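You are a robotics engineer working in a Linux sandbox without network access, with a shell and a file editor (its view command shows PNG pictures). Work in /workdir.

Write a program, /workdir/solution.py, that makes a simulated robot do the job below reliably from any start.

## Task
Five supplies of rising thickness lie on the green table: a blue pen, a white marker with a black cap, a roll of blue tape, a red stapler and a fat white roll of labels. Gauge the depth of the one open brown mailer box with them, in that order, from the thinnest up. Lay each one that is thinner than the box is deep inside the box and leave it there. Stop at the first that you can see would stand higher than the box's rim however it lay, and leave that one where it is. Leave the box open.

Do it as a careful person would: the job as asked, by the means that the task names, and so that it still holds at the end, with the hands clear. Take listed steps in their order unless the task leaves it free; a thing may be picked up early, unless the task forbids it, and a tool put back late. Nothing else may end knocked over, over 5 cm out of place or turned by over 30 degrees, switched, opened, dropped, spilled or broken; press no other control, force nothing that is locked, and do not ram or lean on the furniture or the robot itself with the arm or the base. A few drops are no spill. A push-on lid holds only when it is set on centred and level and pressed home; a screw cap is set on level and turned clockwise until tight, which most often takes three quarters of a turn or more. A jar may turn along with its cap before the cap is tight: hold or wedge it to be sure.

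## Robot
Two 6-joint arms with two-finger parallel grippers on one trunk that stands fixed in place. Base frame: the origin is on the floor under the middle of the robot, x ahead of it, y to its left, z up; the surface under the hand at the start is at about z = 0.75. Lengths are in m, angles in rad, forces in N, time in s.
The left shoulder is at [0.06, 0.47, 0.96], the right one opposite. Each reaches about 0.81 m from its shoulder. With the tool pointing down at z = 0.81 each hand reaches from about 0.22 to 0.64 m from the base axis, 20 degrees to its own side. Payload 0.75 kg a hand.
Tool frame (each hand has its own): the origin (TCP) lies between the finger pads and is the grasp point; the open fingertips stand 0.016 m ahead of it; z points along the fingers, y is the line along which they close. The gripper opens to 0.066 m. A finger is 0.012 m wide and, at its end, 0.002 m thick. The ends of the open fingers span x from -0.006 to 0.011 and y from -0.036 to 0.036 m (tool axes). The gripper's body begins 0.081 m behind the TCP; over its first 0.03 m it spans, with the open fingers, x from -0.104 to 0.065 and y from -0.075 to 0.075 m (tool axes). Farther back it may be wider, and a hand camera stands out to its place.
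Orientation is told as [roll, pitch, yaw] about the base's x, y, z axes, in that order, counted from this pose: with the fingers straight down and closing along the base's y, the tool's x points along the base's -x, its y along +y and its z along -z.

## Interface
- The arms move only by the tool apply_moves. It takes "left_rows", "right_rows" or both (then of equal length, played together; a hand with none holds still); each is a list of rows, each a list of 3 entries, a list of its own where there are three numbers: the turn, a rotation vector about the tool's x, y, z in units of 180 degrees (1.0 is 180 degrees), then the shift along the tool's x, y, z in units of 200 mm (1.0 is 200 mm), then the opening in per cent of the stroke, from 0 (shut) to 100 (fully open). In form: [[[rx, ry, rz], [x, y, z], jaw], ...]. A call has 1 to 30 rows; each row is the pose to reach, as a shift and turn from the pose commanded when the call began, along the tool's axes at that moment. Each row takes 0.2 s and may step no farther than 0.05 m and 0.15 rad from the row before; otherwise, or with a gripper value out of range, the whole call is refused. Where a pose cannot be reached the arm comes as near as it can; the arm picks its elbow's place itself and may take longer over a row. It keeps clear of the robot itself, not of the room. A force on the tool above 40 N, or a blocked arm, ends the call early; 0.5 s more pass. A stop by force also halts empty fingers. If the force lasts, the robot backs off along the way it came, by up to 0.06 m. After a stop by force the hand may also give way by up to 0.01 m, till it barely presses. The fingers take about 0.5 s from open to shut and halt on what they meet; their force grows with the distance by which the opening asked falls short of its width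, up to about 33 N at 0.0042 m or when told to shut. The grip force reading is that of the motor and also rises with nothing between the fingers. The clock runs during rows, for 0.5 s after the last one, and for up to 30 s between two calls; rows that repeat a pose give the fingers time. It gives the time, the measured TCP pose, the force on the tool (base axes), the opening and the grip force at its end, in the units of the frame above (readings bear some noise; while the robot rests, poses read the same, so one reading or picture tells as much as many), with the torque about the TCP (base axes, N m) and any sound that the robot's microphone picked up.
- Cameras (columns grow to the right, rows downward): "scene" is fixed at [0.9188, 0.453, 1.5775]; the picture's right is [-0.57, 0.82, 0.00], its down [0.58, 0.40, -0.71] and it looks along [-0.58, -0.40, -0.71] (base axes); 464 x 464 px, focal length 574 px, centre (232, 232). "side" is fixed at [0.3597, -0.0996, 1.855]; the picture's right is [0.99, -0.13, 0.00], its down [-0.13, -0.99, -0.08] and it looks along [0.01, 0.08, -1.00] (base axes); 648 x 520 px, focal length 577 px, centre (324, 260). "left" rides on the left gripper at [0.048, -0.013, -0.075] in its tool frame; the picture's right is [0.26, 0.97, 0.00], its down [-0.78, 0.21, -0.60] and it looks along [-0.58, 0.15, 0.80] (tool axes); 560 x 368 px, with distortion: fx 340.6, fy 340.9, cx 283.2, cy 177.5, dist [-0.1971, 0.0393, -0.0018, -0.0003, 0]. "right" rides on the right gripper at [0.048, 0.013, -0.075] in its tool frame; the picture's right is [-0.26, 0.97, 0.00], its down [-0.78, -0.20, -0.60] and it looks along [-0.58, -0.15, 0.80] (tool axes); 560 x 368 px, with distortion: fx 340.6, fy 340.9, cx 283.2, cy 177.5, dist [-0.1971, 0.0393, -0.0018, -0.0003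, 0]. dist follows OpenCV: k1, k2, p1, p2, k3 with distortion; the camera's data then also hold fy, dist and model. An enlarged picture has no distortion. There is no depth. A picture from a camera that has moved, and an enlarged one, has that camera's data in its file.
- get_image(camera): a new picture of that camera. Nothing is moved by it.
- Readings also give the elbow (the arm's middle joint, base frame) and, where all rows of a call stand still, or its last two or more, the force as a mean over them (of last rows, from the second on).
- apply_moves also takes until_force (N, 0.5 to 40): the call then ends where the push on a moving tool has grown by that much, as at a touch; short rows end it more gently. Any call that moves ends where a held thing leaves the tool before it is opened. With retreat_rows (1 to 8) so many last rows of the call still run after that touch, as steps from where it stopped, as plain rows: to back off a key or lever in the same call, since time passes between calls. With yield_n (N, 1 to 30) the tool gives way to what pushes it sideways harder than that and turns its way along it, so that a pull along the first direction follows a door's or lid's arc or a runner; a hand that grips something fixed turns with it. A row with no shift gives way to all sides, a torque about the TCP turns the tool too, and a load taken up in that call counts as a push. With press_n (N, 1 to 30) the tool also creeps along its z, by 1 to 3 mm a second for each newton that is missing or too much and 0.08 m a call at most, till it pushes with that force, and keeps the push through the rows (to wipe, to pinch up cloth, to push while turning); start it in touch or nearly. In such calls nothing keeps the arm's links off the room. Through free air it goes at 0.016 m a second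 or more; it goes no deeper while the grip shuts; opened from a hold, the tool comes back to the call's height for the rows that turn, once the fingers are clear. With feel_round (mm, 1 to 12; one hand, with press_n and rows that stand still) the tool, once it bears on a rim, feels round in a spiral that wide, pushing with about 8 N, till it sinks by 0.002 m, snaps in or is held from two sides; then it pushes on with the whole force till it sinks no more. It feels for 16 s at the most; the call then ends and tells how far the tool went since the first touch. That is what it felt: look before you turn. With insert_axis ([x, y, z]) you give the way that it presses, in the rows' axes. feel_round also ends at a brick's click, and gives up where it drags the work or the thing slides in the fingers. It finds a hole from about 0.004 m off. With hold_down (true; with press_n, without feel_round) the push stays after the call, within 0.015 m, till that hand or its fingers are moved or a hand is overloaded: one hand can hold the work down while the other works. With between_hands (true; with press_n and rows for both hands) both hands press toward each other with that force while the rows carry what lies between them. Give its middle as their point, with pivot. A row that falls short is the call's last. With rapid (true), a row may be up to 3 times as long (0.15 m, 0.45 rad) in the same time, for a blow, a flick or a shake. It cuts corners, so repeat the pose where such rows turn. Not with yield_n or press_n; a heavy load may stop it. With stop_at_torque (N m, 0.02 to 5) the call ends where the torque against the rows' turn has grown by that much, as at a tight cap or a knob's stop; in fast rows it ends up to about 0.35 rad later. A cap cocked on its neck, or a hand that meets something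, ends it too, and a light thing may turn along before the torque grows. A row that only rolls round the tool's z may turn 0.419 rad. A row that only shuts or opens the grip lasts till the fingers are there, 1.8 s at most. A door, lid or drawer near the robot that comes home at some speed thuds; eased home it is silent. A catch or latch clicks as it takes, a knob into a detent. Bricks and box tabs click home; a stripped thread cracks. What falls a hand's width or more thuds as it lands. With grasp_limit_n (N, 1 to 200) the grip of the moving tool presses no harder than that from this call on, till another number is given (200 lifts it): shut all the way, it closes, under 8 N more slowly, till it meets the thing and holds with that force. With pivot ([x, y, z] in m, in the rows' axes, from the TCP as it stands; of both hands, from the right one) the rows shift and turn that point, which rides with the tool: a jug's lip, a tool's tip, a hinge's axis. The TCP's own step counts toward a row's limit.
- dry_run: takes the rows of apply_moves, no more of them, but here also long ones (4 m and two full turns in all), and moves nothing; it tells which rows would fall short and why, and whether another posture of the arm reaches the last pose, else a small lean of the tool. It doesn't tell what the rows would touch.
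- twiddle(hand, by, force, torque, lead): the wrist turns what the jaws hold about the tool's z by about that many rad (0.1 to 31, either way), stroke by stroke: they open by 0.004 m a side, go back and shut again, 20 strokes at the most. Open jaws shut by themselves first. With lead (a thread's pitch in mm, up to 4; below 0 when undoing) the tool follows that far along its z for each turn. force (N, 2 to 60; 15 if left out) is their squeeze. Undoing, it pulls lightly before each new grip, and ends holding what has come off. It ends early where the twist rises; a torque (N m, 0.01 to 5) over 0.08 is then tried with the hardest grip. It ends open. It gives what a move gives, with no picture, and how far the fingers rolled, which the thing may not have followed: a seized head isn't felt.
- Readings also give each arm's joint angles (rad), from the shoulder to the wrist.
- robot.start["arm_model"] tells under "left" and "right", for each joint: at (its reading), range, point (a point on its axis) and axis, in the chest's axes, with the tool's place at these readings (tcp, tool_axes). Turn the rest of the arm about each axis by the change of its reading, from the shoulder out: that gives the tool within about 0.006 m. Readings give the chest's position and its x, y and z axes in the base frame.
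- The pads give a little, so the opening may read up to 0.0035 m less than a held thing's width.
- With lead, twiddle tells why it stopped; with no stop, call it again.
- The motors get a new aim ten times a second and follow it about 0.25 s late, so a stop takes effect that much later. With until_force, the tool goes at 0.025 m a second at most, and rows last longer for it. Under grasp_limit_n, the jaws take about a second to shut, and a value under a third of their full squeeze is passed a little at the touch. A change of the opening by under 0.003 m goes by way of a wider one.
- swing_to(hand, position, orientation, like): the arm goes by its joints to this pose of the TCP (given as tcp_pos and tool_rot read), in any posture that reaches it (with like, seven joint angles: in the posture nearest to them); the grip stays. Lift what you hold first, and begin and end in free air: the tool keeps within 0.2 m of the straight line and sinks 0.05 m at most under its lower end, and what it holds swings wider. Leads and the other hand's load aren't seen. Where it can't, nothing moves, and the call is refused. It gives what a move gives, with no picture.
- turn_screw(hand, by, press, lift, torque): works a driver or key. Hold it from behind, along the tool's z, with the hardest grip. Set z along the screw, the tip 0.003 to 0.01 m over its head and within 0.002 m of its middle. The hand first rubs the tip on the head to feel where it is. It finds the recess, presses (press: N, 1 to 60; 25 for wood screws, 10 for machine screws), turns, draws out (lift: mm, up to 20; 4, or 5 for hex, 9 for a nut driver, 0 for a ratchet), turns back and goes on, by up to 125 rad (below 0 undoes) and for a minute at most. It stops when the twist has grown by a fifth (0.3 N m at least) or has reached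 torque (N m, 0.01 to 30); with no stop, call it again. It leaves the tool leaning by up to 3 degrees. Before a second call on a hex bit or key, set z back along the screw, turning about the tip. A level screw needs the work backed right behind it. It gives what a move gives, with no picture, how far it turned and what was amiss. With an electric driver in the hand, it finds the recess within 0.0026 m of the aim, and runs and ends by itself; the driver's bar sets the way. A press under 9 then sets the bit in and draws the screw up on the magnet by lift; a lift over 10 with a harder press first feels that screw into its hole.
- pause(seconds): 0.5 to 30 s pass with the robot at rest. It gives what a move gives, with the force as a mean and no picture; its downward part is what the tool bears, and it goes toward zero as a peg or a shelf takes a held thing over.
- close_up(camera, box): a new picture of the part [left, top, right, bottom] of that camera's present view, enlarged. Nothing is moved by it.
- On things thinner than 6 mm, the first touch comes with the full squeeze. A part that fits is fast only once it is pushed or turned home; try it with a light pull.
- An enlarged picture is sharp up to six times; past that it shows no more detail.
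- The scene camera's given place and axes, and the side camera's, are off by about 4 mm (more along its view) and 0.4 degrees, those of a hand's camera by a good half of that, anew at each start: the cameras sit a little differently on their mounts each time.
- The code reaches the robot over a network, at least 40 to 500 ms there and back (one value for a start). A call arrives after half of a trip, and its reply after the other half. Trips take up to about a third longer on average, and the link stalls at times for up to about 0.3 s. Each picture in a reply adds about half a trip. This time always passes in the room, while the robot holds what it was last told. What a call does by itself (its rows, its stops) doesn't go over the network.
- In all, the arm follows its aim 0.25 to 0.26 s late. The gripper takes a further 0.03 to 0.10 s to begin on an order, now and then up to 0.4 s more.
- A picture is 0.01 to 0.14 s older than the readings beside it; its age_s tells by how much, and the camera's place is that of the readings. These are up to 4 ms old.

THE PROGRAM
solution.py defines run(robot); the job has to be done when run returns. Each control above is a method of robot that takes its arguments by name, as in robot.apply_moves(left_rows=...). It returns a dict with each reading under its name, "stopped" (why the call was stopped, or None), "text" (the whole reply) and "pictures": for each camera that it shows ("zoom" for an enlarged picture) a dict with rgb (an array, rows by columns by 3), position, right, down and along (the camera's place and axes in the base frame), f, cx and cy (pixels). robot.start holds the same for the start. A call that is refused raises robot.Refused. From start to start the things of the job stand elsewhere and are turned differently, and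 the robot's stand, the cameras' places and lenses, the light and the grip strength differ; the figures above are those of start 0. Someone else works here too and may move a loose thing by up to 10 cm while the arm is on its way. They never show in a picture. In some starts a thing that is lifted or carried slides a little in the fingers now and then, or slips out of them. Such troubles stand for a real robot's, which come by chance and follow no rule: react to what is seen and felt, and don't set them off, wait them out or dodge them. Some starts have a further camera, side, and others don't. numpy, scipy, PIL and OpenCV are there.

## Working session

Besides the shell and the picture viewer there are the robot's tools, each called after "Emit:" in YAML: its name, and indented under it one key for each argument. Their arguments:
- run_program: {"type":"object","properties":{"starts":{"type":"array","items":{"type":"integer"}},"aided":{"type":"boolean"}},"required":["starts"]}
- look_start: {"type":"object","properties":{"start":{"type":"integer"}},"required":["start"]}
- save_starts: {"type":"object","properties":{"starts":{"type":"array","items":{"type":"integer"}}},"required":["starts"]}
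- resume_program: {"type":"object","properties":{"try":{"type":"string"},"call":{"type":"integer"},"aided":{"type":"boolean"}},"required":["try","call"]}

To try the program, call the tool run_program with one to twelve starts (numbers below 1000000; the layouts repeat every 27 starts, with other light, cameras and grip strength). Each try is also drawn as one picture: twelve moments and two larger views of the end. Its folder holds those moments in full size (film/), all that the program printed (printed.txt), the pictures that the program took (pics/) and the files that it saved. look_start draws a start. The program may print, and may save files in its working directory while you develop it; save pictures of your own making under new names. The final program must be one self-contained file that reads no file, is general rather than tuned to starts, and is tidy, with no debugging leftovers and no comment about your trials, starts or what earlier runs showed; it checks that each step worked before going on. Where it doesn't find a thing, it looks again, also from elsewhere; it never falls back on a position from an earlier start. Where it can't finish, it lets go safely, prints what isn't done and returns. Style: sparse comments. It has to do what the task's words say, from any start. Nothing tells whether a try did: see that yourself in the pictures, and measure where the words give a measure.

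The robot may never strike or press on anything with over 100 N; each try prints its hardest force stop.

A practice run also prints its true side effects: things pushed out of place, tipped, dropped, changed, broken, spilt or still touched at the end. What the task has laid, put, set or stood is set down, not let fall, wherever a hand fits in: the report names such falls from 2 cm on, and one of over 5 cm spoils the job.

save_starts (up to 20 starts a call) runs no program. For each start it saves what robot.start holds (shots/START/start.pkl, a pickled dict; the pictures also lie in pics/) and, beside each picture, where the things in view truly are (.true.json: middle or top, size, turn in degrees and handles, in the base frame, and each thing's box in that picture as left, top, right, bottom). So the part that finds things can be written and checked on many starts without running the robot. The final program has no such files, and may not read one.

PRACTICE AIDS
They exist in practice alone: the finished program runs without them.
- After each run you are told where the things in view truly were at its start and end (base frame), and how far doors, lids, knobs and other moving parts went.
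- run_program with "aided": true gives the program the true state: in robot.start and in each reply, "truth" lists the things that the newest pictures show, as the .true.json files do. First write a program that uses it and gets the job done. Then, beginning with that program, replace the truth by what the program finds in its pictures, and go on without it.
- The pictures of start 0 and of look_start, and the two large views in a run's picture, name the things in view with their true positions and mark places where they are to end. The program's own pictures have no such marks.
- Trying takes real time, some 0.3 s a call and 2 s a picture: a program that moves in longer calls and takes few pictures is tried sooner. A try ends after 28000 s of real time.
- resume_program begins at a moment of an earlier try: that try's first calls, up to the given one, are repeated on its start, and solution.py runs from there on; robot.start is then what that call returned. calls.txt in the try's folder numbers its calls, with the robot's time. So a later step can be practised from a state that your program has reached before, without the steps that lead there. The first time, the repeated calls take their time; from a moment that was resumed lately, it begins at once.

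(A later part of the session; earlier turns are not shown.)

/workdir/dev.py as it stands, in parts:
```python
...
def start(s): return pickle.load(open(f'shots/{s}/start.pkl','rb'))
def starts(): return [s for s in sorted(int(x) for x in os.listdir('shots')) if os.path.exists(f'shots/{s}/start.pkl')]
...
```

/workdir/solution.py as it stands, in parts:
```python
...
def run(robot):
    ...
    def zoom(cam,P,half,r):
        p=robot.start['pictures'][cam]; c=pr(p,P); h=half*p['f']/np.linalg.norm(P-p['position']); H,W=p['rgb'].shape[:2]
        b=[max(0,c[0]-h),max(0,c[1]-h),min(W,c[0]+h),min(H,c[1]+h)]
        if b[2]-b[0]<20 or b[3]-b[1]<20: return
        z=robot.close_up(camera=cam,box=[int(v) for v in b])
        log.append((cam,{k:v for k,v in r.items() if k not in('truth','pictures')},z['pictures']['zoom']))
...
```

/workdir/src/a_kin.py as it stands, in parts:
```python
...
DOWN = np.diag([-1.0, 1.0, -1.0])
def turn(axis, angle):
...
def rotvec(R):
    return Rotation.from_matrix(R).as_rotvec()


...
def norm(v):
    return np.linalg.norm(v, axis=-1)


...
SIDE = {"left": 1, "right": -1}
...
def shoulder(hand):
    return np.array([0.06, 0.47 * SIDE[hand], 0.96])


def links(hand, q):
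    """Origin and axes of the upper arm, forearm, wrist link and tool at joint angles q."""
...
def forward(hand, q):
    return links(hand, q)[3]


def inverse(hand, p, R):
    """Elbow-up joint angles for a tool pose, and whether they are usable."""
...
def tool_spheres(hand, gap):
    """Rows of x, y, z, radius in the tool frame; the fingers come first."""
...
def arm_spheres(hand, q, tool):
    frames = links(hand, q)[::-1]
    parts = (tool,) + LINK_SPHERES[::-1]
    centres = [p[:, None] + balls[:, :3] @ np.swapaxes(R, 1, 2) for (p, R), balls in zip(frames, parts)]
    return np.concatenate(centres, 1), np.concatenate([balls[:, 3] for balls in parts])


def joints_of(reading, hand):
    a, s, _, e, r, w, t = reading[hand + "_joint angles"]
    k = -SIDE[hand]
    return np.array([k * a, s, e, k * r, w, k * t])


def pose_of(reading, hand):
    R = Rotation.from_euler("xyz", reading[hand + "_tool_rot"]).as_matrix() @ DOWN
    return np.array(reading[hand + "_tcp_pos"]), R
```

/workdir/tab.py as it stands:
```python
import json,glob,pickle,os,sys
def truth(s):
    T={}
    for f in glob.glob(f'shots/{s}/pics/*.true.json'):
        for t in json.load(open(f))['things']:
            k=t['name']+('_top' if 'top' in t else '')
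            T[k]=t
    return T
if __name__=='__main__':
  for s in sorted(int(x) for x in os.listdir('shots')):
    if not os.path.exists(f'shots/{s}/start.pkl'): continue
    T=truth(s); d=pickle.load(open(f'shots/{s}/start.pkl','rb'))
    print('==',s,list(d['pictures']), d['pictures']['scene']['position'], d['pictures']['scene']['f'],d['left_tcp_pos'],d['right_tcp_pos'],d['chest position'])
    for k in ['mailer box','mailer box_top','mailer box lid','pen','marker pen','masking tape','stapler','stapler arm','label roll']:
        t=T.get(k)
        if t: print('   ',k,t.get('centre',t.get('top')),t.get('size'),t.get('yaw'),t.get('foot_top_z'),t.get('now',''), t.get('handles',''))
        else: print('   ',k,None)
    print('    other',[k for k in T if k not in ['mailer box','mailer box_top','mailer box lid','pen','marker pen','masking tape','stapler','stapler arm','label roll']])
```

View /workdir/v/a.png

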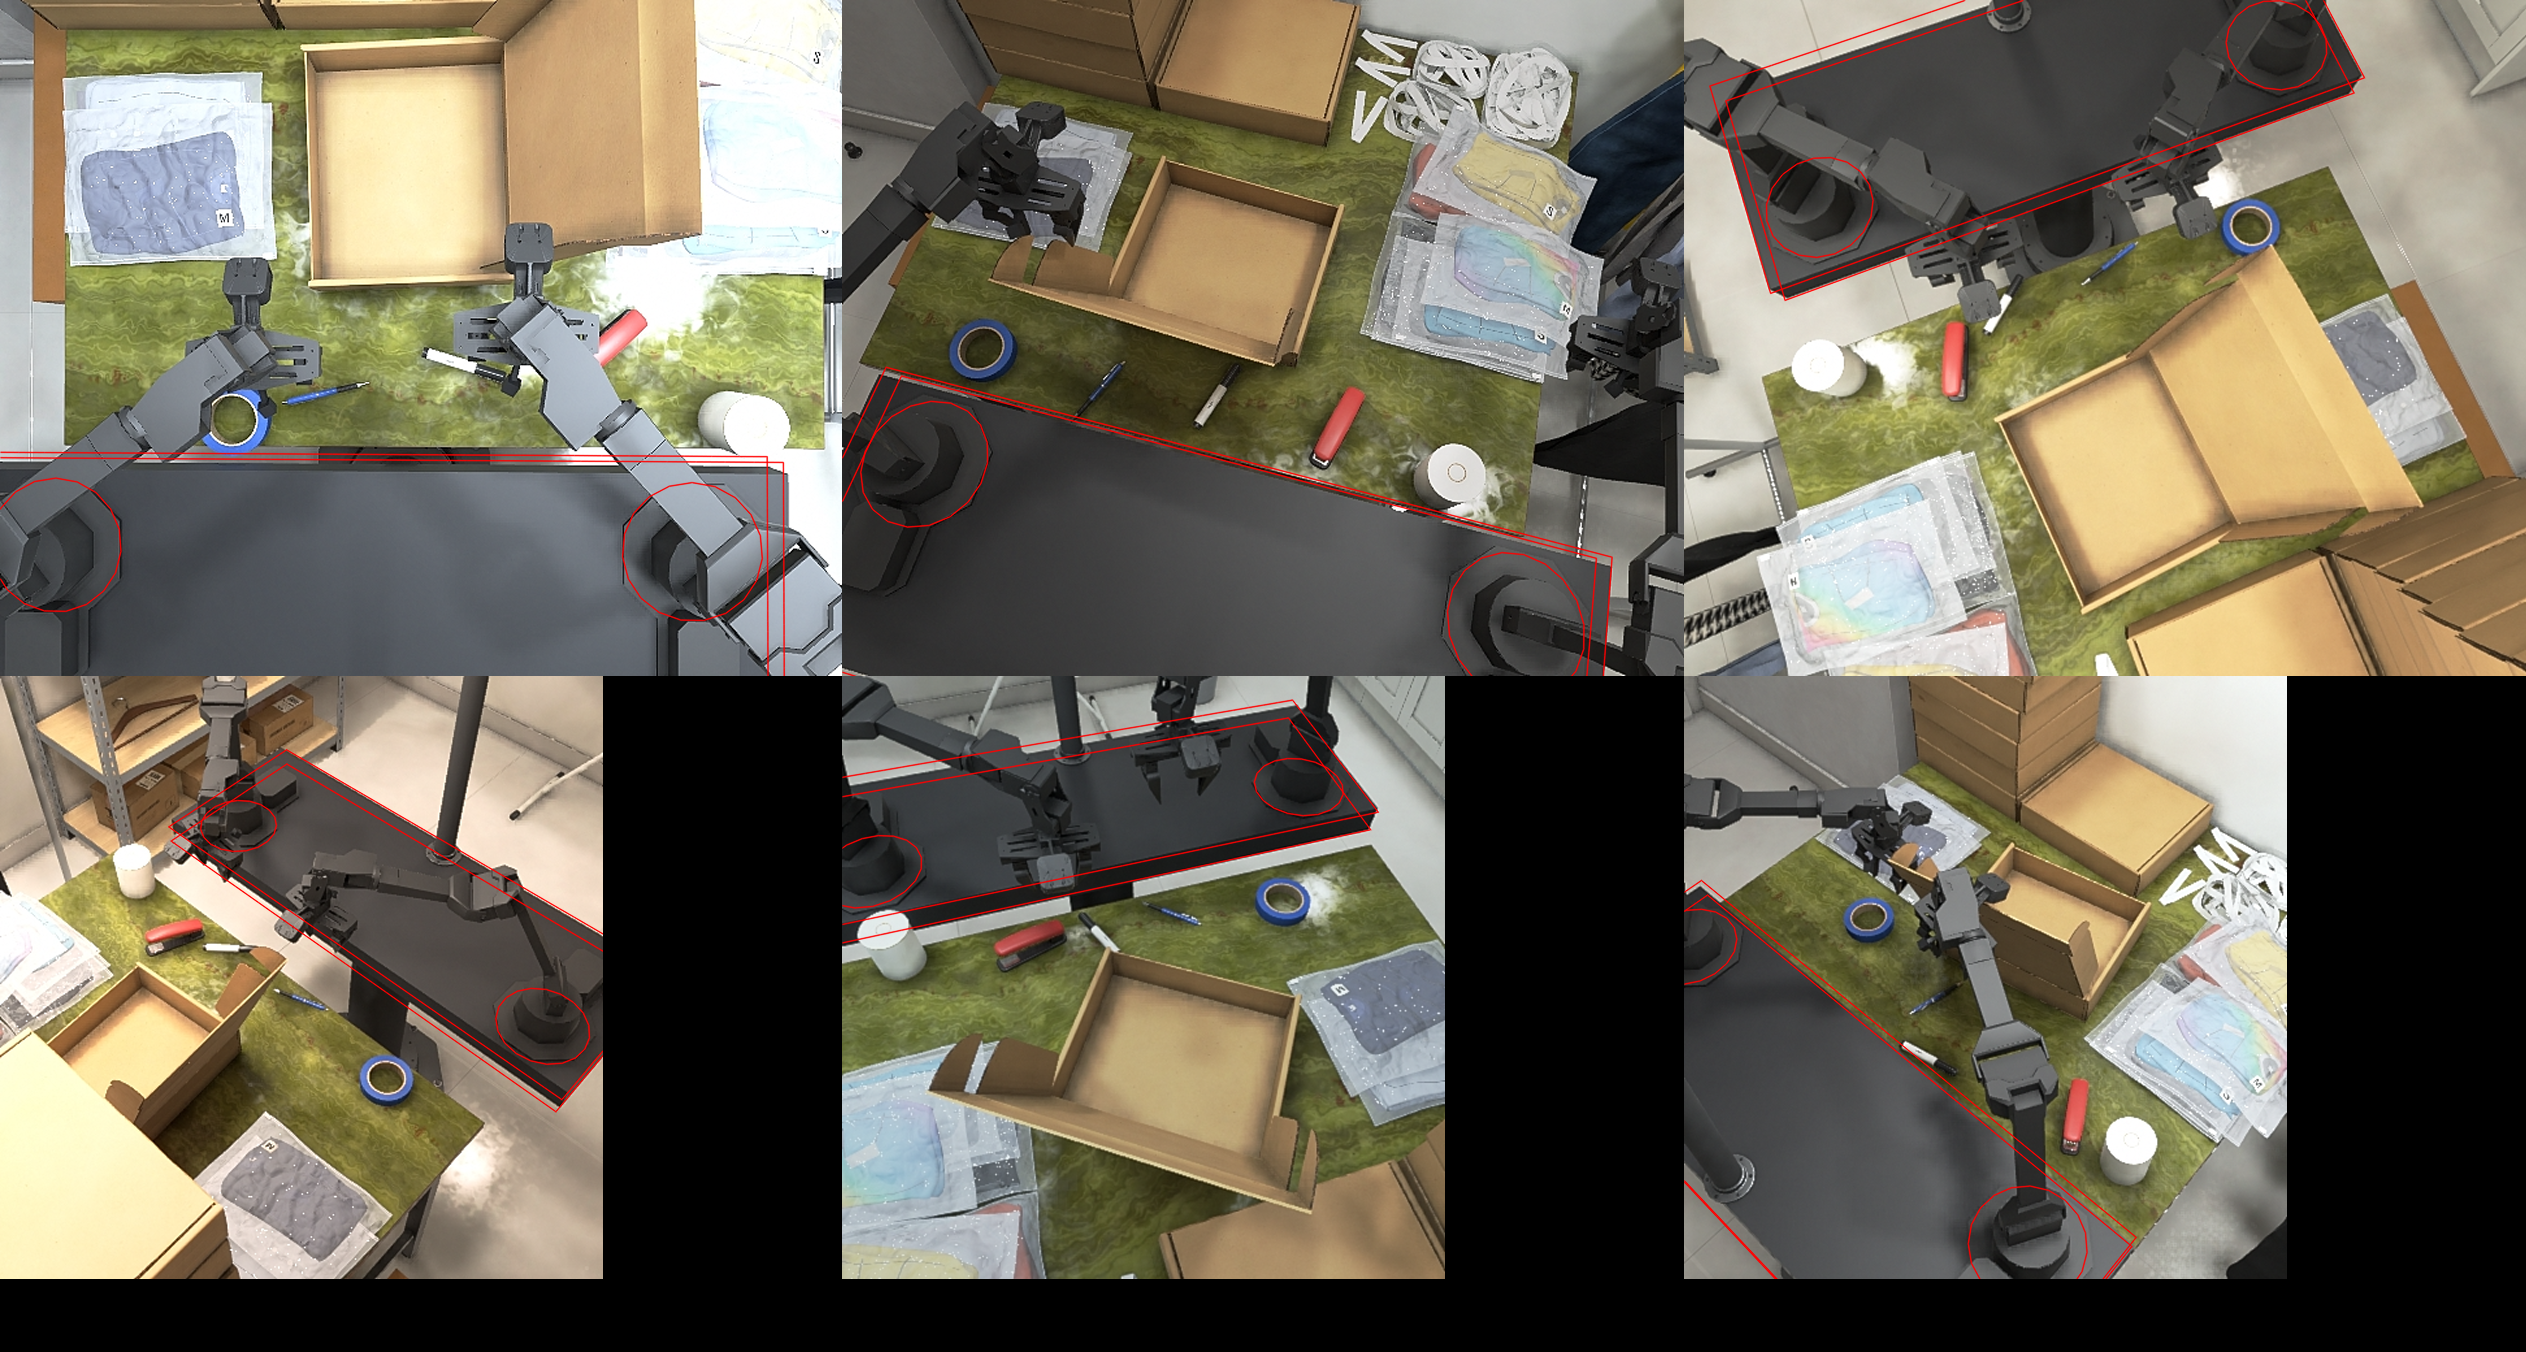

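```bash
cd /workdir; cat > src/b_world.py <<'E'


# ---------------------------------------------------------------- things

FLOOR, RIM = TABLE + 0.003, TABLE + 0.084
INNER = np.array([0.162, 0.1405])
HINGE = np.array([0.0, 0.151, TABLE + 0.082])
ORDER = ("pen", "marker", "tape", "stapler", "labels")
SIZE = {"pen": (0.142, 0.011, 0.01), "marker": (0.135, 0.019, 0.018), "tape": (0.112, 0.112, 0.025),
        "stapler": (0.15, 0.038, 0.058), "labels": (0.09, 0.09, 0.106)}
BORE = {"tape": 0.038, "labels": 0.0}


def slab(P, low, high):
    gaps = [np.maximum(low[i] - P[..., i], P[..., i] - high[i]) for i in range(len(low))]
    outside = np.sqrt(sum(np.maximum(g, 0) ** 2 for g in gaps))
    return outside + np.minimum(np.maximum.reduce(gaps), 0)


def thing_distance(name, P):
    """Signed distance of points in the thing's frame, whose origin is under its middle."""
    length, width, height = SIZE[name]
    if name in BORE:
        flat = np.stack([np.hypot(P[..., 0], P[..., 1]), P[..., 2]], -1)
        return slab(flat, (BORE[name] or -1, 0), (length / 2, height))
    return slab(P, (-length / 2, -width / 2, 0), (length / 2, width / 2, height))


def thing_spheres(name):
    length, width, height = SIZE[name]
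    if name in BORE:
        r = height / 2
        return np.array([((length / 2 - r) * math.cos(a), (length / 2 - r) * math.sin(a), r, r)
                         for a in np.arange(14) * math.pi / 7])
    r = min(width, height) / 2
    return np.array([(x, 0, z, r) for z in sorted({r, height - r})
                     for x in np.linspace(r - length / 2, length / 2 - r, 7)])


def local(P, pose):
    return (P - pose[0]) @ pose[1]


def flat_pose(x, y, yaw, z=TABLE):
    return np.array([x, y, z]), turn(2, yaw)


def lid_axes(angle):
    """Columns: along the hinge, up the lid, and out of its inner face."""
    c, s = math.cos(angle), math.sin(angle)
    return np.array([[1, 0, 0], [0, -c, -s], [0, s, -c]])


class Box:
    """The open mailer: x runs along the hinge and y toward it."""
    STEP, CORNER, SHAPE = 0.005, np.array([0, -0.27, TABLE - 0.02]), (62, 142, 116)
    fields = {}

    def __init__(self, x, y, yaw, lid):
        self.state = np.array([x, y, yaw, lid])
        self.pose = flat_pose(x, y, yaw, 0.0)

    @classmethod
    def field(cls, degrees):
        if degrees not in cls.fields:
            P = np.stack(np.indices(cls.SHAPE, np.float32), -1) * cls.STEP + cls.CORNER
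            L = (P - HINGE) @ lid_axes(math.radians(degrees))
            cls.fields[degrees] = np.minimum.reduce([
                slab(P, (0.162, -0.152, 0), (0.176, 0.151, RIM)),
                slab(P, (-1, -0.146, 0), (0.176, -0.1405, RIM)),
                slab(P, (-1, 0.1405, 0), (0.176, 0.151, RIM)),
                slab(L, (-1, 0, -0.003), (0.17, 0.302, 0.002)),
                slab(L, (-1, 0.302, -0.003), (0.18, 0.38, 0.002)),
                slab(L, (0.165, 0, 0), (0.17, 0.295, 0.068)),
                slab(L, (0.176, 0.302, 0), (0.18, 0.365, 0.07))]).astype(np.float32)
        return cls.fields[degrees]

    def distance(self, P):
        Q = local(P, self.pose)
        Q[..., 0] = abs(Q[..., 0])
        index = np.moveaxis((Q - self.CORNER) / self.STEP, -1, 0)
        return ndimage.map_coordinates(self.field(round(math.degrees(self.state[3]))), index,
                                       order=1, mode="nearest")

    def inset(self, P):
        """How far points are inside the walls, seen from above."""
        return np.min(INNER - abs(local(P, self.pose)[..., :2]), -1)


class World:
    """What the arms must keep clear of."""
    CELL, CORNER, SHAPE = 0.005, np.array([0.1, -0.8]), (180, 320)
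    CLUTTER_TOP = TABLE + 0.085

    def __init__(self):
        self.box = None
        self.things = {}
        self.clutter = None
        self.arms = {}

    def lookup(self, grid, P):
        index = np.moveaxis((P[..., :2] - self.CORNER) / self.CELL, -1, 0)
        return ndimage.map_coordinates(grid, index, order=1, mode="nearest")

    def fixed_distance(self, hand, P):
        d = np.minimum(self.box.distance(P), slab(P, (-0.3, -0.6, 0), (0.18, 0.6, TABLE + 0.083)) + 0.006)
        for other, balls in self.arms.items():
            if other != hand:
                gaps = (P * P).sum(-1)[..., None] - 2 * P @ balls[:, :3].T + (balls[:, :3] ** 2).sum(1)
                d = np.minimum(d, (np.sqrt(abs(gaps)) - balls[:, 3]).min(-1))
        return d

    def loose_distance(self, P, skip=()):
        d = np.full(P.shape[:-1], 0.2)
        for name, pose in self.things.items():
            if name not in skip:
                d = np.minimum(d, thing_distance(name, local(P, pose)))
        if self.clutter is not None:
            beside, above = self.lookup(self.clutter, P), P[..., 2] - self.CLUTTER_TOP
            d = np.minimum(d, slab(np.stack([beside, above], -1), (-9, -9), (0, 0)))
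        return d

    def set_arm(self, hand, q):
        (elbow, _), (wrist, _), _, (p, R) = links(hand, q)
        balls = [(*(p + R @ c), r) for c, r in (((0, 0, -0.03), 0.06), ((0, 0, -0.1), 0.085),
                                                ((-0.09, 0, -0.12), 0.045))]
        balls += [(*c, 0.055) for c in np.linspace(wrist, elbow, 4)]
        balls += [(*shoulder(hand), 0.1), (*(shoulder(hand) + elbow) / 2, 0.07)]
        self.arms[hand] = np.array(balls)


# ---------------------------------------------------------------- paths

LEVER = np.array([0.5, 0.5, 0.35, 0.2, 0.22, 0.12])
BRACKET = np.array([[-0.106, 0, -0.116], [-0.086, 0, -0.129]])


def self_clearance(hand, q):
    """Gap between the gripper's bracket and the forearm, and between the hand and its own base."""
    _, (wrist, fore), _, (p, R) = links(hand, q)
    P = (p[:, None] + BRACKET @ np.swapaxes(R, 1, 2) - wrist[:, None]) @ fore
    bracket = slab(P, (-0.3, -0.045, -0.022), (0, 0.022, 0.022)).min(1) - 0.01
    body = p - 0.1 * R[..., 2]
    return np.minimum(bracket, norm((body - shoulder(hand))[:, :2]) - 0.17)


class Space:
    """Clearance of one arm, with what it carries, as a function of its joint angles."""

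    def __init__(self, world, hand, gap=STROKE, load=None):
        self.world, self.hand = world, hand
        self.tool = tool_spheres(hand, gap)
        self.skip, self.up = (), None
        if load:
            name, (p, R) = load
            balls = thing_spheres(name)
            self.tool = np.vstack([self.tool, np.c_[balls[:, :3] @ R.T + p, balls[:, 3]]])
            self.skip, self.up = (name,), R[:, 2]

    def gaps(self, q):
        C, r = arm_spheres(self.hand, q, self.tool)
        d = self.world.fixed_distance(self.hand, C)
        n = len(self.tool)
        low = np.minimum(self.world.loose_distance(C[:, :n], self.skip), C[:, :n, 2] - FLOOR)
        d[:, :n] = np.minimum(d[:, :n], low + 0.008)
        return np.c_[d - r, self_clearance(self.hand, q) + 0.015]

    def clearance(self, q):
        return self.gaps(np.atleast_2d(q)).min(1)

    def strain(self, q):
        gaps = self.gaps(q)
        cost = (np.maximum(0.05 - gaps, 0) ** 3).sum(1) * 600 + np.maximum(0.03 - gaps.min(1), 0) ** 2 * 600
        R = forward(self.hand, q)[1]
        up = -R[:, 2, 2] if self.up is None else R[:, 2] @ self.up
        return cost + (1 - up) ** 2 * (0.02 if self.up is None else 0.15)


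def resample(path, step=None, count=None):
    along = np.r_[0, np.cumsum(norm(np.diff(path, axis=0) * LEVER) + 1e-9)]
    at = np.linspace(0, along[-1], count or int(along[-1] / step) + 2)
    return np.stack([np.interp(at, along, path[:, j]) for j in range(6)], 1)


def connect(space, start, goal, need, rng, tries=900):
    """Two random trees grown toward each other; None if they do not meet."""
    def grow(tree, target, reach):
        nodes, parents = tree
        i = int(np.argmin(norm((np.array(nodes) - target) * LEVER)))
        line = resample(np.array([nodes[i], target]), 0.012)[1:]
        part = line[:reach]
        blocked = np.flatnonzero(space.clearance(part) < need)
        n = blocked[0] if len(blocked) else len(part)
        for k in sorted({*range(3, n, 4), n - 1} - {-1}):
            nodes.append(line[k])
            parents.append(i)
            i = len(nodes) - 1
        return n > 0, n == len(line)

    def branch(tree):
        i, out = len(tree[0]) - 1, []
        while i >= 0:
            out.append(tree[0][i])
            i = tree[1][i]
        return out

    trees = ([start], [-1]), ([goal], [-1])
    if grow(trees[0], goal, 999)[1]:
        return np.array([start, goal])
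    for k in range(tries):
        a, b = trees[k % 2], trees[1 - k % 2]
        seed = a[0][rng.integers(len(a[0]))]
        target = np.clip(seed + rng.normal(size=6) * rng.choice([0.02, 0.06, 0.15]) / LEVER, Q_LOW, Q_HIGH)
        if grow(a, target, 16)[0] and grow(b, a[0][-1], 999)[1]:
            return np.array(branch(trees[0])[::-1] + branch(trees[1]))
    return None


def relax(space, path, need):
    """Shorten a path and push it away from obstacles."""
    def merit(q):
        return space.strain(q).mean() + 0.02 * len(q) * ((np.diff(q, axis=0) * LEVER) ** 2).sum()

    path = resample(path, 0.012)
    for rounds in range(3):
        q = resample(path, count=int(np.clip(len(resample(path, 0.018)), 6, 60)))
        n = len(q) - 2
        smooth = np.linalg.inv(2.2 * np.eye(n) - np.eye(n, k=1) - np.eye(n, k=-1))
        value, step = merit(q), 0.02
        for _ in range(22):
            probes = q[1:-1] + np.r_[np.zeros((1, 6)), np.diag(0.001 / LEVER)][:, None]
            costs = space.strain(probes.reshape(-1, 6)).reshape(7, n)
            slope = (costs[1:] - costs[0]).T / 0.001 / len(q) - 0.04 * len(q) * np.diff(q, 2, axis=0) * LEVER
            way = smooth @ slope
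            way /= norm(way).max() + 1e-12
            while step > 3e-4:
                trial = q.copy()
                trial[1:-1] = np.clip(q[1:-1] - step * way / LEVER, Q_LOW, Q_HIGH)
                new = merit(trial)
                if new < value and space.clearance(resample(trial, 0.01)).min() > need - 0.002:
                    q, value, step, path = trial, new, min(step * 1.6, 0.05), trial
                    break
                step /= 2
            else:
                break
    return path, value


def route(space, start, goal, rng):
    ends = space.clearance(np.array([start, goal])).min()
    for need in (min(0.022, ends - 0.002), min(0.012, ends - 0.004), min(0.004, ends - 0.007)):
        found = []
        for _ in range(3):
            path = connect(space, start, goal, need, rng)
            if path is None:
                break
            found.append(relax(space, path, need))
            if len(path) == 2:
                break
        if found:
            return min(found, key=lambda f: f[1])[0]
    return None
E
cat > src/x_truth.py <<'E'


NAMES={'pen':'pen','marker pen':'marker','masking tape':'tape','stapler':'stapler','label roll':'labels'}
def from_truth(world,truth):
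    lid=math.radians(112.2)
    for t in truth:
        if t['name']=='mailer box lid': lid=math.radians(t['now'])
    for t in truth:
        if t['name']=='mailer box' and 'top' in t: world.box=Box(*t['top'][:2],math.radians(t['yaw']),lid)
        if t['name'] in NAMES: world.things[NAMES[t['name']]]=flat_pose(*t['centre'][:2],math.radians(t['yaw']),t['foot_top_z'][0])
E
cat > t_route.py <<'E'
from dev import *
import time
for f in ['a_kin','b_world','x_truth']: exec(open(f'src/{f}.py').read())
rng=np.random.default_rng(0)
for s in starts()[:26]:
    d=start(s); W=World(); from_truth(W,list(truth(s).values()))
    for h in SIDE: W.set_arm(h,joints_of(d,h))
    for h in SIDE:
        t=time.time(); sp=Space(W,h); q0=joints_of(d,h)
        q1,ok=inverse(h,np.array([0.05,0.2*SIDE[h],0.97]),turn(2,-SIDE[h]*1.57)@DOWN)
        P=route(sp,q0,q1,rng)
        print(s,h,ok,np.round(sp.clearance(np.array([q0,q1])),3),None if P is None else (round(sp.clearance(resample(P,.005)).min(),3),len(resample(P,.01))),round(time.time()-t,2))
        W.set_arm(h,q1)
E
python3 t_route.py
```

```text
0 left True [0.009 0.097] (np.float64(0.009), 55) 0.57
0 right True [0.088 0.111] (np.float64(0.088), 59) 0.04
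1 left True [0.091 0.111] (np.float64(0.091), 58) 0.04
1 right True [0.035 0.098] (np.float64(0.035), 57) 0.07
2 left True [0.087 0.111] (np.float64(0.087), 51) 0.03
2 right True [0.034 0.097] (np.float64(0.034), 56) 0.06
3 left True [-0.002  0.111] (np.float64(-0.002), 45) 0.37
3 right True [0.    0.111] (np.float64(0.0), 50) 0.36
4 left True [0.097 0.111] (np.float64(0.058), 63) 0.04
4 right True [0.074 0.097] (np.float64(0.074), 62) 0.04
5 left True [0.089 0.111] (np.float64(0.089), 53) 0.04
5 right True [0.08  0.111] (np.float64(0.08), 54) 0.04
6 left True [0.067 0.097] (np.float64(0.064), 57) 0.04
6 right True [0.075 0.111] (np.float64(0.075), 50) 0.04
7 left True [0.072 0.097] (np.float64(0.072), 54) 0.04
7 right True [0.081 0.111] (np.float64(0.081), 54) 0.04
8 left True [0.014 0.097] (np.float64(0.014), 55) 0.32
8 right True [0.082 0.111] (np.float64(0.082), 57) 0.04
9 left True [0.007 0.111] (np.float64(0.007), 43) 0.53
9 right True [0.017 0.099] (np.float64(0.017), 56) 1.38
10 left True [0.088 0.111] (np.float64(0.088), 67) 0.04
10 right True [0.102 0.111] (np.float64(0.102), 74) 0.05
12 left True [0.083 0.111] (np.float64(0.083), 52) 0.04
12 right True [0.083 0.111] (np.float64(0.083), 54) 0.04
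13 left True [0.095 0.111] (np.float64(0.095), 57) 0.04
13 right True [0.081 0.111] (np.float64(0.081), 53) 0.04
14 left True [0.094 0.111] (np.float64(0.078), 56) 0.28
14 right True [-0.016  0.111] (np.float64(-0.016), 54) 0.35
15 left True [0.092 0.111] (np.float64(0.092), 55) 0.04
15 right True [0.087 0.111] (np.float64(0.087), 58) 0.04
16 left True [0.097 0.111] (np.float64(0.075), 61) 0.04
16 right True [0.009 0.097] (np.float64(0.009), 64) 0.4
17 left True [0.002 0.111] (np.float64(0.002), 58) 1.46
17 right True [0.028 0.111] (np.float64(0.028), 57) 1.09
18 left True [0.041 0.107] (np.float64(0.041), 67) 0.05
18 right True [0.088 0.111] (np.float64(0.088), 56) 0.05
19 left True [0.019 0.097] (np.float64(0.019), 52) 0.25
19 right True [0.081 0.111] (np.float64(0.081), 57) 0.05
20 left True [0.002 0.111] (np.float64(0.002), 60) 1.87
20 right True [-0.009  0.111] (np.float64(-0.009), 53) 0.57
21 left True [0.099 0.111] (np.float64(0.047), 65) 0.12
21 right True [0.07  0.097] (np.float64(0.07), 79) 0.07
22 left True [0.088 0.111] (np.float64(0.088), 56) 0.05
22 right True [0.006 0.1  ] (np.float64(0.006), 56) 0.42
23 left True [0.087 0.111] (np.float64(0.087), 54) 0.04
23 right True [0.    0.097] (np.float64(0.0), 49) 0.46
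24 left True [0.105 0.111] (np.float64(0.044), 70) 1.4
24 right True [0.019 0.111] (np.float64(0.019), 78) 0.6
25 left True [0.006 0.111] (np.float64(0.006), 63) 1.95
25 right True [0.022 0.111] (np.float64(0.022), 56) 1.57
26 left True [0.002 0.111] (np.float64(0.002), 83) 3.14
26 right True [0.105 0.111] (np.float64(0.046), 84) 0.17
```

```bash
cd /workdir; cat > src/x_exp3.py <<'E'

import pickle
class Arm:
    def __init__(s,robot,hand):
        s.robot,s.hand=robot,hand; s.r=robot.start; s.aim=pose_of(s.r,hand); s.jaw=100
    def sync(s,pose):
        s.r=s.robot.swing_to(hand=s.hand,position=pose[0].tolist(),orientation=Rotation.from_matrix(pose[1]@DOWN).as_euler('xyz').tolist(),like=s.r[s.hand+'_joint angles']); s.aim=pose
    def poses(s,P,R,**kw):
        for i in range(0,len(P),30):
            p0,R0=s.aim
            rows=[[(rotvec(R0.T@b)/math.pi).tolist(),((a-p0)@R0/.2).tolist(),s.jaw] for a,b in zip(P[i:i+30],R[i:i+30])]
            s.r=s.robot.apply_moves(**{s.hand+'_rows':rows},**kw); s.aim=P[i:i+30][-1],R[i:i+30][-1]
            if s.r['stopped']: print('STOP',s.r['text']); return
    def follow(s,path):
        q=resample(path,.003); P,R=forward(s.hand,q)
        t=np.r_[0,np.cumsum(np.maximum(norm(np.diff(P,axis=0))/.035,norm(rotvec(np.swapaxes(R[:-1],1,2)@R[1:]))/.125))]
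        k=np.minimum(np.searchsorted(t,np.linspace(0,t[-1],int(t[-1])+2)[1:]),len(t)-1)
        for i in range(0,len(k),20): s.poses(P[k[i:i+20]],R[k[i:i+20]])
def run(robot):
    rng=np.random.default_rng(1); W=World(); from_truth(W,robot.start['truth']); log=[]; zooms=[]
    A={h:Arm(robot,h) for h in SIDE}
    park={h:inverse(h,np.array([0.05,0.2*SIDE[h],0.97]),turn(2,-SIDE[h]*1.57)@DOWN)[0] for h in SIDE}
    for h in SIDE: W.set_arm(h,joints_of(robot.start,h))
    def go(h,q):
        a=A[h]; P=route(Space(W,h),inverse(h,*a.aim)[0],q,rng); a.follow(P); W.set_arm(h,q)
    for h in SIDE:
        a=A[h]; print('start',a.aim[0]); t=a.r['t']; a.sync(a.aim); print('synced',pose_of(a.r,h)[0],a.r['t']-t); go(h,park[h])
    p=robot.start['pictures']['side']; H,Wd=p['rgb'].shape[:2]
    zooms.append(robot.get_image(camera='side')['pictures']['side'])
    for x in(0,Wd//2):
        for y in(0,H//2): zooms.append(robot.close_up(camera='side',box=[x,y,x+Wd//2,y+H//2])['pictures']['zoom'])
    for h in SIDE:
        a=A[h]; n=0
        while n<12:
            p=np.array([rng.uniform(.3,.55),SIDE[h]*rng.uniform(-.05,.35),rng.uniform(.84,.92)])
            R=turn(2,rng.uniform(-2.5,2.5))@turn(0,rng.uniform(-.3,.3))@turn(1,rng.uniform(-.7,.6))@DOWN
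            c=p+R@[-.06,0,.04]
            q,ok=inverse(h,p,R)
            if not ok or Space(W,h).clearance(q)[0]<.04 or W.box.inset(c)>-.09 or c[0]<.28 or c[0]>.45: continue
            n+=1; go(h,q); r0=a.r; r=robot.pause(seconds=.5)
            log.append((h,q,{k:v for k,v in r0.items() if k!='truth'},{k:v for k,v in r.items() if k!='truth'},robot.get_image(camera=h)['pictures'][h]))
        for k,(xy,uf) in enumerate([((.3,.17*SIDE[h]),4),((.36,.17*SIDE[h]),8)]):
            R=DOWN; p=np.array([*xy,.80]); go(h,inverse(h,p,R)[0]); print('above',h,pose_of(a.r,h)[0],a.r[h+'_contact_force'])
            if k==0:
                for z in np.arange(.795,.744,-.005):
                    a.poses([np.array([*xy,z])],[R]); print(' step',round(z,3),pose_of(a.r,h)[0],a.r[h+'_contact_force'],a.r[h+'_tool_rot'])
                a.poses([np.array([*xy,.78]),p],[R,R])
            else:
                a.poses([np.array([*xy,z]) for z in np.arange(.795,.74,-.005)],[R]*11,until_force=uf); print(' touch',pose_of(a.r,h)[0],a.r[h+'_contact_force'])
                a.r=robot.apply_moves(**{h+'_rows':[[[0,0,0],[0,0,-.2],100]]*2}); print(' up 4cm',pose_of(a.r,h)[0]); a.sync((p,R))
        go(h,park[h])
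    pickle.dump((log,zooms,robot.start['truth']),open('log.pkl','wb'))
E
cat src/a_kin.py src/b_world.py src/x_truth.py src/x_exp3.py > solution.py
```

```text
(no output)
```

Emit:
run_program:
  starts: [13,15,12]
  aided: true

```text
start 13: the program ran to its end; ended at 207 s after 128 calls; force stops 2, the hardest at 47 N; side effects: none; picture: runs/005_start13/film.png
truly, at the start (base frame, m): pen middle [0.34, 0.0, 0.755], turned -96.0 degrees; mailer box top [0.55, -0.018, 0.753], turned -84.0 degrees; marker pen middle [0.244, -0.05, 0.759], turned -117.0 degrees; masking tape middle [0.366, 0.359, 0.762], turned -55.0 degrees; stapler middle [0.257, -0.278, 0.766], turned 161.0 degrees; stapler arm middle [0.256, -0.278, 0.791], turned to -0.0 degrees (shut 0.0, open 9.0); dust flap middle [0.709, 0.165, 0.981], turned to 0.0 degrees (shut 0.0, open 60.0); mailer box middle [0.551, -0.018, 0.792], turned -84.0 degrees; label roll middle [0.271, -0.45, 0.803], turned -90.0 degrees; bagged navy top middle [0.617, 0.427, 0.782], turned -88.0 degrees; dust flap middle [0.741, -0.168, 0.981], turned to 0.0 degrees (shut 0.0, open 60.0); mailer box lid middle [0.756, 0.002, 0.97], turned to 112.2 degrees (shut 0.0, open 112.0)
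truly, at the end (base frame, m): pen middle [0.34, 0.0, 0.755], turned -96.0 degrees; mailer box top [0.551, -0.018, 0.753], turned -85.0 degrees; marker pen middle [0.244, -0.05, 0.759], turned -117.0 degrees; masking tape middle [0.366, 0.359, 0.762], turned -55.0 degrees; stapler middle [0.257, -0.278, 0.766], turned 161.0 degrees; stapler arm middle [0.256, -0.278, 0.791], turned to -0.0 degrees (shut 0.0, open 9.0); label roll middle [0.271, -0.45, 0.803], turned -90.0 degrees
truly, parts that move: stapler arm turns from 0 (shut) to 9 (open) degrees: -0 at the start, -0 to -0 on the way, -0 at the end; dust flap turns from 0 (shut) to 60 (open) degrees: 0 at the start, 0 to 0 on the way, 0 at the end; dust flap turns from 0 (shut) to 60 (open) degrees: 0 at the start, 0 to 0 on the way, 0 at the end; mailer box lid turns from 0 (shut) to 112 (open) degrees: 112.2 at the start, 112.2 to 112.8 on the way, 112.8 at the end; dust flap turns from 0 (shut) to 60 (open) degrees: 0 at the start, 0 to 0 on the way, 0 at the end
 at 47 N
stopped in row 1 (left hand): the force on the tool passed its limit at 47 N (the readings are from after the stop); the commanded pose is now the measured one
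 step 0.75 [0.3004 0.1709 0.7664] [-2.1, 2.1, 0.9] [0.005, 0.003, 0.007]
 step 0.745 [0.3004 0.1708 0.7664] [-3.0, 3.2, 9.8] [0.005, 0.003, 0.007]
above left [0.3564 0.1722 0.8184] [-10.3, 11.0, 2.7]
 touch [0.3618 0.1682 0.7669] [1.4, -2.1, 7.3]
 up 4cm [0.3565 0.1737 0.7904]
above right [ 0.3015 -0.1718  0.7988] [3.3, 1.2, 5.8]
 step 0.795 [ 0.3011 -0.1718  0.7938] [1.6, 1.9, 5.2] [-0.003, 0.004, -0.005]
 step 0.79 [ 0.3005 -0.1721  0.789 ] [1.9, 1.7, 6.2] [-0.003, 0.004, -0.005]
 step 0.785 [ 0.3008 -0.172   0.7839] [1.0, 1.5, 6.3] [-0.003, 0.004, -0.005]
 step 0.78 [ 0.3006 -0.172   0.7793] [1.6, 1.9, 7.3] [-0.003, 0.004, -0.005]
 step 0.775 [ 0.3001 -0.1724  0.7732] [0.0, 0.3, 6.1] [-0.007, 0.005, -0.005]
 step 0.77 [ 0.3    -0.1718  0.7685] [0.9, 0.4, 6.1] [-0.003, 0.004, -0.005]
 step 0.765 [ 0.3002 -0.1718  0.7658] [-0.8, -1.2, 11.9] [-0.003, 0.004, -0.004]
 step 0.76 [ 0.3006 -0.1713  0.7656] [-1.7, -2.3, 23.6] [0.002, 0.0, 0.004]
 step 0.755 [ 0.3009 -0.1708  0.7655] [-6.5, -8.7, 32.3] [0.004, 0.0, 0.009]
STOP t: 195.8
left_tcp_pos: [0.0504, 0.2013, 0.9656]
left_tool_rot: [0.0, 0.014, -1.569]
left_contact_force: [-0.8, -1.7, -0.5]
left_torque: [-0.02, 0.01, -0.02]
left_gripper_width: 0.0662
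left_gripper_force: 0.0
left_joint angles: [1.607, -0.232, 0.0, 2.143, 0.0, 1.244, 0.037]
left_elbow: [0.0608, 0.4791, 1.266]
right_tcp_pos: [0.3011, -0.1714, 0.7657]
right_tool_rot: [0.005, 0.002, 0.019]
right_contact_force: [0.1, -1.7, 5.7]
right_torque: [0.63, -0.26, 0.12]
right_gripper_width: 0.0637
right_gripper_force: 0.0
right_joint angles: [0.89, 0.487, 0.0, 1.967, 0.007, 0.684, 0.864]
right_elbow: [0.1807, -0.3183, 1.1978]
right joints allow a turn about the tool's z of: [2.094, -3.84]
chest position: [-0.0002, -0.0002, 0.96]
chest axes: [[1.0, 0.0, 0.0002], [0.0, 1.0, 0.0001], [-0.0002, -0.0001, 1.0]]
stops so far: 2, the hardest at 47 N
stopped in row 1 (right hand): the force on the tool passed its limit at 45 N (the readings are from after the stop); the commanded pose is now the measured one
 step 0.75 [ 0.3011 -0.1714  0.7657] [0.1, -1.7, 5.7] [0.005, 0.002, 0.019]
 step 0.745 [ 0.3011 -0.1713  0.7657] [-5.1, -5.4, 12.4] [0.005, 0.002, 0.018]
above right [ 0.3587 -0.1688  0.8188] [-9.5, -9.5, 1.3]
 touch [ 0.3632 -0.1666  0.7673] [1.4, 1.1, 6.4]
 up 4cm [ 0.3568 -0.1725  0.787 ]

start 15: the program ran to its end; ended at 205 s after 125 calls; force stops 2, the hardest at 48 N; side effects: none; picture: runs/005_start15/film.png
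truly, at the start (base frame, m): pen middle [0.308, 0.038, 0.755], turned 130.0 degrees; mailer box top [0.54, -0.078, 0.753], turned -90.0 degrees; marker pen middle [0.3, -0.155, 0.759], turned 179.0 degrees; masking tape middle [0.454, 0.336, 0.762], turned 74.0 degrees; stapler middle [0.422, -0.341, 0.766], turned 147.0 degrees; stapler arm middle [0.421, -0.34, 0.791], turned to -0.0 degrees (shut 0.0, open 9.0); mailer box middle [0.541, -0.078, 0.792], turned -90.0 degrees; dust flap middle [0.717, -0.244, 0.981], turned to 0.0 degrees (shut 0.0, open 60.0); dust flap middle [0.714, 0.091, 0.981], turned to 0.0 degrees (shut 0.0, open 60.0); label roll middle [0.325, -0.5, 0.803], turned -90.0 degrees; mailer box lid middle [0.747, -0.076, 0.97], turned to 112.2 degrees (shut 0.0, open 112.0)
truly, at the end (base frame, m): pen middle [0.308, 0.038, 0.755], turned 130.0 degrees; mailer box top [0.54, -0.078, 0.753], turned -90.0 degrees; marker pen middle [0.3, -0.155, 0.759], turned 179.0 degrees; masking tape middle [0.454, 0.336, 0.762], turned 74.0 degrees; stapler middle [0.422, -0.341, 0.766], turned 147.0 degrees; stapler arm middle [0.421, -0.34, 0.791], turned to -0.0 degrees (shut 0.0, open 9.0); label roll middle [0.325, -0.5, 0.803], turned -90.0 degrees
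truly, parts that move: stapler arm turns from 0 (shut) to 9 (open) degrees: -0 at the start, -0 to -0 on the way, -0 at the end; dust flap turns from 0 (shut) to 60 (open) degrees: 0 at the start, 0 to 0 on the way, 0 at the end; dust flap turns from 0 (shut) to 60 (open) degrees: 0 at the start, 0 to 0 on the way, 0 at the end; mailer box lid turns from 0 (shut) to 112 (open) degrees: 112.2 at the start, 112.2 to 112.2 on the way, 112.2 at the end; dust flap turns from 0 (shut) to 60 (open) degrees: 0 at the start, 0 to 0 on the way, 0 at the end
16.5] [-0.006, 0.007, -0.007]
 step 0.76 [ 0.2985 -0.1687  0.7656] [-4.0, -4.0, 26.3] [-0.002, 0.004, 0.002]
STOP t: 192.3
left_tcp_pos: [0.0506, 0.2025, 0.9655]
left_tool_rot: [-0.002, 0.016, -1.57]
left_contact_force: [0.4, -1.5, -0.3]
left_torque: [0.01, -0.02, 0.01]
left_gripper_width: 0.0657
left_gripper_force: 0.1
left_joint angles: [1.604, -0.236, 0.0, 2.147, 0.003, 1.246, 0.033]
left_elbow: [0.0601, 0.4829, 1.265]
right_tcp_pos: [0.2985, -0.1695, 0.7658]
right_tool_rot: [-0.005, 0.002, 0.007]
right_contact_force: [-1.0, -3.1, 4.3]
right_torque: [0.58, -0.22, 0.03]
right_gripper_width: 0.065
right_gripper_force: 0.0
right_joint angles: [0.901, 0.489, 0.0, 1.962, -0.002, 0.696, 0.894]
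right_elbow: [0.1798, -0.3158, 1.1958]
right joints allow a turn about the tool's z of: [2.094, -3.84]
chest position: [0.0, 0.0001, 0.9599]
chest axes: [[1.0, 0.0, 0.0002], [0.0, 1.0, 0.0001], [-0.0002, -0.0001, 1.0]]
stops so far: 2, the hardest at 48 N
stopped in row 1 (right hand): the force on the tool passed its limit at 48 N (the readings are from after the stop); the commanded pose is now the measured one
 step 0.755 [ 0.2985 -0.1695  0.7658] [-1.0, -3.1, 4.3] [-0.005, 0.002, 0.007]
 step 0.75 [ 0.2995 -0.1682  0.7658] [-2.9, -4.6, 10.0] [0.002, -0.003, 0.002]
 step 0.745 [ 0.2998 -0.1682  0.7657] [-5.2, -6.2, 21.1] [0.002, -0.005, -0.003]
above right [ 0.355  -0.1691  0.8137] [-10.7, -9.5, 3.9]
STOP t: 199.7
left_tcp_pos: [0.0507, 0.2026, 0.9658]
left_tool_rot: [-0.002, 0.016, -1.57]
left_contact_force: [0.0, 0.4, -0.6]
left_torque: [-0.02, 0.01, -0.02]
left_gripper_width: 0.0657
left_gripper_force: 0.0
left_joint angles: [1.604, -0.236, 0.0, 2.147, 0.003, 1.246, 0.033]
left_elbow: [0.0601, 0.4829, 1.265]
right_tcp_pos: [0.361, -0.1651, 0.7663]
right_tool_rot: [0.014, -0.004, -0.002]
right_contact_force: [-2.1, -3.5, 1.3]
right_torque: [0.14, -0.24, -0.05]
right_gripper_width: 0.066
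right_gripper_force: 0.1
right_joint angles: [0.789, 0.579, 0.0, 1.777, 0.01, 0.773, 0.782]
right_elbow: [0.2118, -0.3208, 1.1774]
right joints allow a turn about the tool's z of: [2.269, -3.84]
chest position: [0.0, 0.0001, 0.9599]
chest axes: [[1.0, 0.0, 0.0001], [0.0, 1.0, 0.0], [-0.0001, 0.0, 1.0]]
stops so far: 2, the hardest at 48 N
stopped in row 11 (right hand): the force on the tool changed by as much as was asked; the commanded pose now lies on the row's line, as far along as the tool got
 touch [ 0.361  -0.1651  0.7663] [-2.1, -3.5, 1.3]
 up 4cm [ 0.3563 -0.1698  0.7933]

start 12: the program ran to its end; ended at 199 s after 125 calls; force stops 2, the hardest at 45 N; side effects: none; picture: runs/005_start12/film.png
truly, at the start (base frame, m): pen middle [0.268, 0.098, 0.755], turned -133.0 degrees; mailer box top [0.597, 0.003, 0.753], turned -124.0 degrees; marker pen middle [0.284, -0.059, 0.759], turned -158.0 degrees; masking tape middle [0.313, 0.33, 0.762], turned -163.0 degrees; stapler middle [0.28, -0.199, 0.766], turned 107.0 degrees; stapler arm middle [0.28, -0.198, 0.791], turned to -0.0 degrees (shut 0.0, open 9.0); dust flap middle [0.65, -0.234, 0.981], turned to 0.0 degrees (shut 0.0, open 60.0); mailer box middle [0.598, 0.002, 0.792], turned -124.0 degrees; label roll middle [0.233, -0.45, 0.803], turned -90.0 degrees; mailer box lid middle [0.77, -0.112, 0.97], turned to 112.2 degrees (shut 0.0, open 112.0); bagged grey top middle [0.579, -0.441, 0.783], turned -91.0 degrees
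truly, at the end (base frame, m): pen middle [0.272, 0.092, 0.754], turned -138.0 degrees; mailer box top [0.597, 0.003, 0.753], turned -124.0 degrees; marker pen middle [0.284, -0.059, 0.759], turned -158.0 degrees; masking tape middle [0.313, 0.33, 0.762], turned -163.0 degrees; stapler middle [0.268, -0.204, 0.766], turned 98.0 degrees; stapler arm middle [0.268, -0.202, 0.791], turned to -0.0 degrees (shut 0.0, open 9.0); label roll middle [0.233, -0.45, 0.803], turned -90.0 degrees
truly, parts that move: stapler arm turns from 0 (shut) to 9 (open) degrees: -0 at the start, -0 to 9 on the way, -0 at the end; dust flap turns from 0 (shut) to 60 (open) degrees: 0 at the start, 0 to 0 on the way, 0 at the end; mailer box lid turns from 0 (shut) to 112 (open) degrees: 112.2 at the start, 112.2 to 112.2 on the way, 112.2 at the end
e hardest at 40 N
stopped in row 1 (left hand): the force on the tool passed its limit at 40 N (the readings are from after the stop); the commanded pose is now the measured one
 step 0.75 [0.3031 0.1673 0.7698] [1.5, -0.6, 4.0] [-0.018, -0.014, -0.01]
 step 0.745 [0.3037 0.1665 0.7701] [-0.3, 1.6, 8.2] [-0.021, -0.018, -0.01]
above left [0.3583 0.168  0.8227] [-10.1, 9.2, 1.2]
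 touch [0.3627 0.1647 0.7705] [0.0, -0.7, 5.4]
 up 4cm [0.3578 0.1716 0.795 ]
above right [ 0.3011 -0.1692  0.798 ] [11.2, 12.8, 5.7]
 step 0.795 [ 0.3003 -0.1691  0.7967] [4.3, 3.7, 9.3] [0.0, -0.01, 0.011]
 step 0.79 [ 0.3015 -0.1692  0.7926] [4.8, 3.5, 9.6] [0.002, -0.012, 0.009]
 step 0.785 [ 0.3026 -0.1692  0.7884] [4.5, 1.7, 10.7] [0.005, -0.014, 0.011]
 step 0.78 [ 0.3021 -0.1695  0.7833] [4.1, 1.8, 12.9] [0.002, -0.01, 0.009]
 step 0.775 [ 0.3028 -0.169   0.7826] [4.8, 0.9, 20.4] [0.003, -0.014, 0.014]
 step 0.77 [ 0.3021 -0.1696  0.7747] [2.2, 0.7, 4.8] [0.002, -0.011, 0.01]
 step 0.765 [ 0.3004 -0.171   0.7656] [4.3, 0.3, 9.1] [-0.005, -0.003, 0.009]
 step 0.76 [ 0.3007 -0.1708  0.7654] [1.8, -1.8, 18.5] [-0.003, -0.005, 0.012]
 step 0.755 [ 0.3011 -0.1701  0.7655] [-0.2, -5.0, 31.0] [0.002, -0.009, 0.017]
STOP t: 186.2
left_tcp_pos: [0.0497, 0.2005, 0.9645]
left_tool_rot: [-0.002, 0.017, -1.564]
left_contact_force: [-0.6, -0.6, 0.2]
left_torque: [0.03, -0.01, 0.04]
left_gripper_width: 0.0662
left_gripper_force: 0.0
left_joint angles: [1.607, -0.225, 0.0, 2.142, 0.003, 1.243, 0.042]
left_elbow: [0.0608, 0.4818, 1.2666]
right_tcp_pos: [0.3012, -0.1703, 0.7658]
right_tool_rot: [0.0, -0.01, 0.028]
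right_contact_force: [0.9, 0.9, 4.2]
right_torque: [0.26, -0.02, 0.07]
right_gripper_width: 0.0648
right_gripper_force: 0.0
right_joint angles: [0.897, 0.487, 0.0, 1.967, -0.01, 0.681, 0.876]
right_elbow: [0.1785, -0.3174, 1.1967]
right joints allow a turn about the tool's z of: [2.094, -3.84]
chest position: [-0.0002, -0.0, 0.9602]
chest axes: [[1.0, 0.0, 0.0002], [0.0, 1.0, 0.0], [-0.0002, 0.0, 1.0]]
stops so far: 2, the hardest at 45 N
stopped in row 1 (right hand): the force on the tool passed its limit at 45 N (the readings are from after the stop); the commanded pose is now the measured one
 step 0.75 [ 0.3012 -0.1703  0.7658] [0.9, 0.9, 4.2] [0.0, -0.01, 0.028]
 step 0.745 [ 0.3034 -0.1688  0.7655] [1.1, -2.5, 6.2] [0.009, -0.021, 0.033]
above right [ 0.3591 -0.1685  0.8194] [-10.4, -8.6, 1.3]
 touch [ 0.3635 -0.1652  0.7675] [2.0, 2.7, 4.9]
 up 4cm [ 0.3581 -0.1706  0.7886]
```

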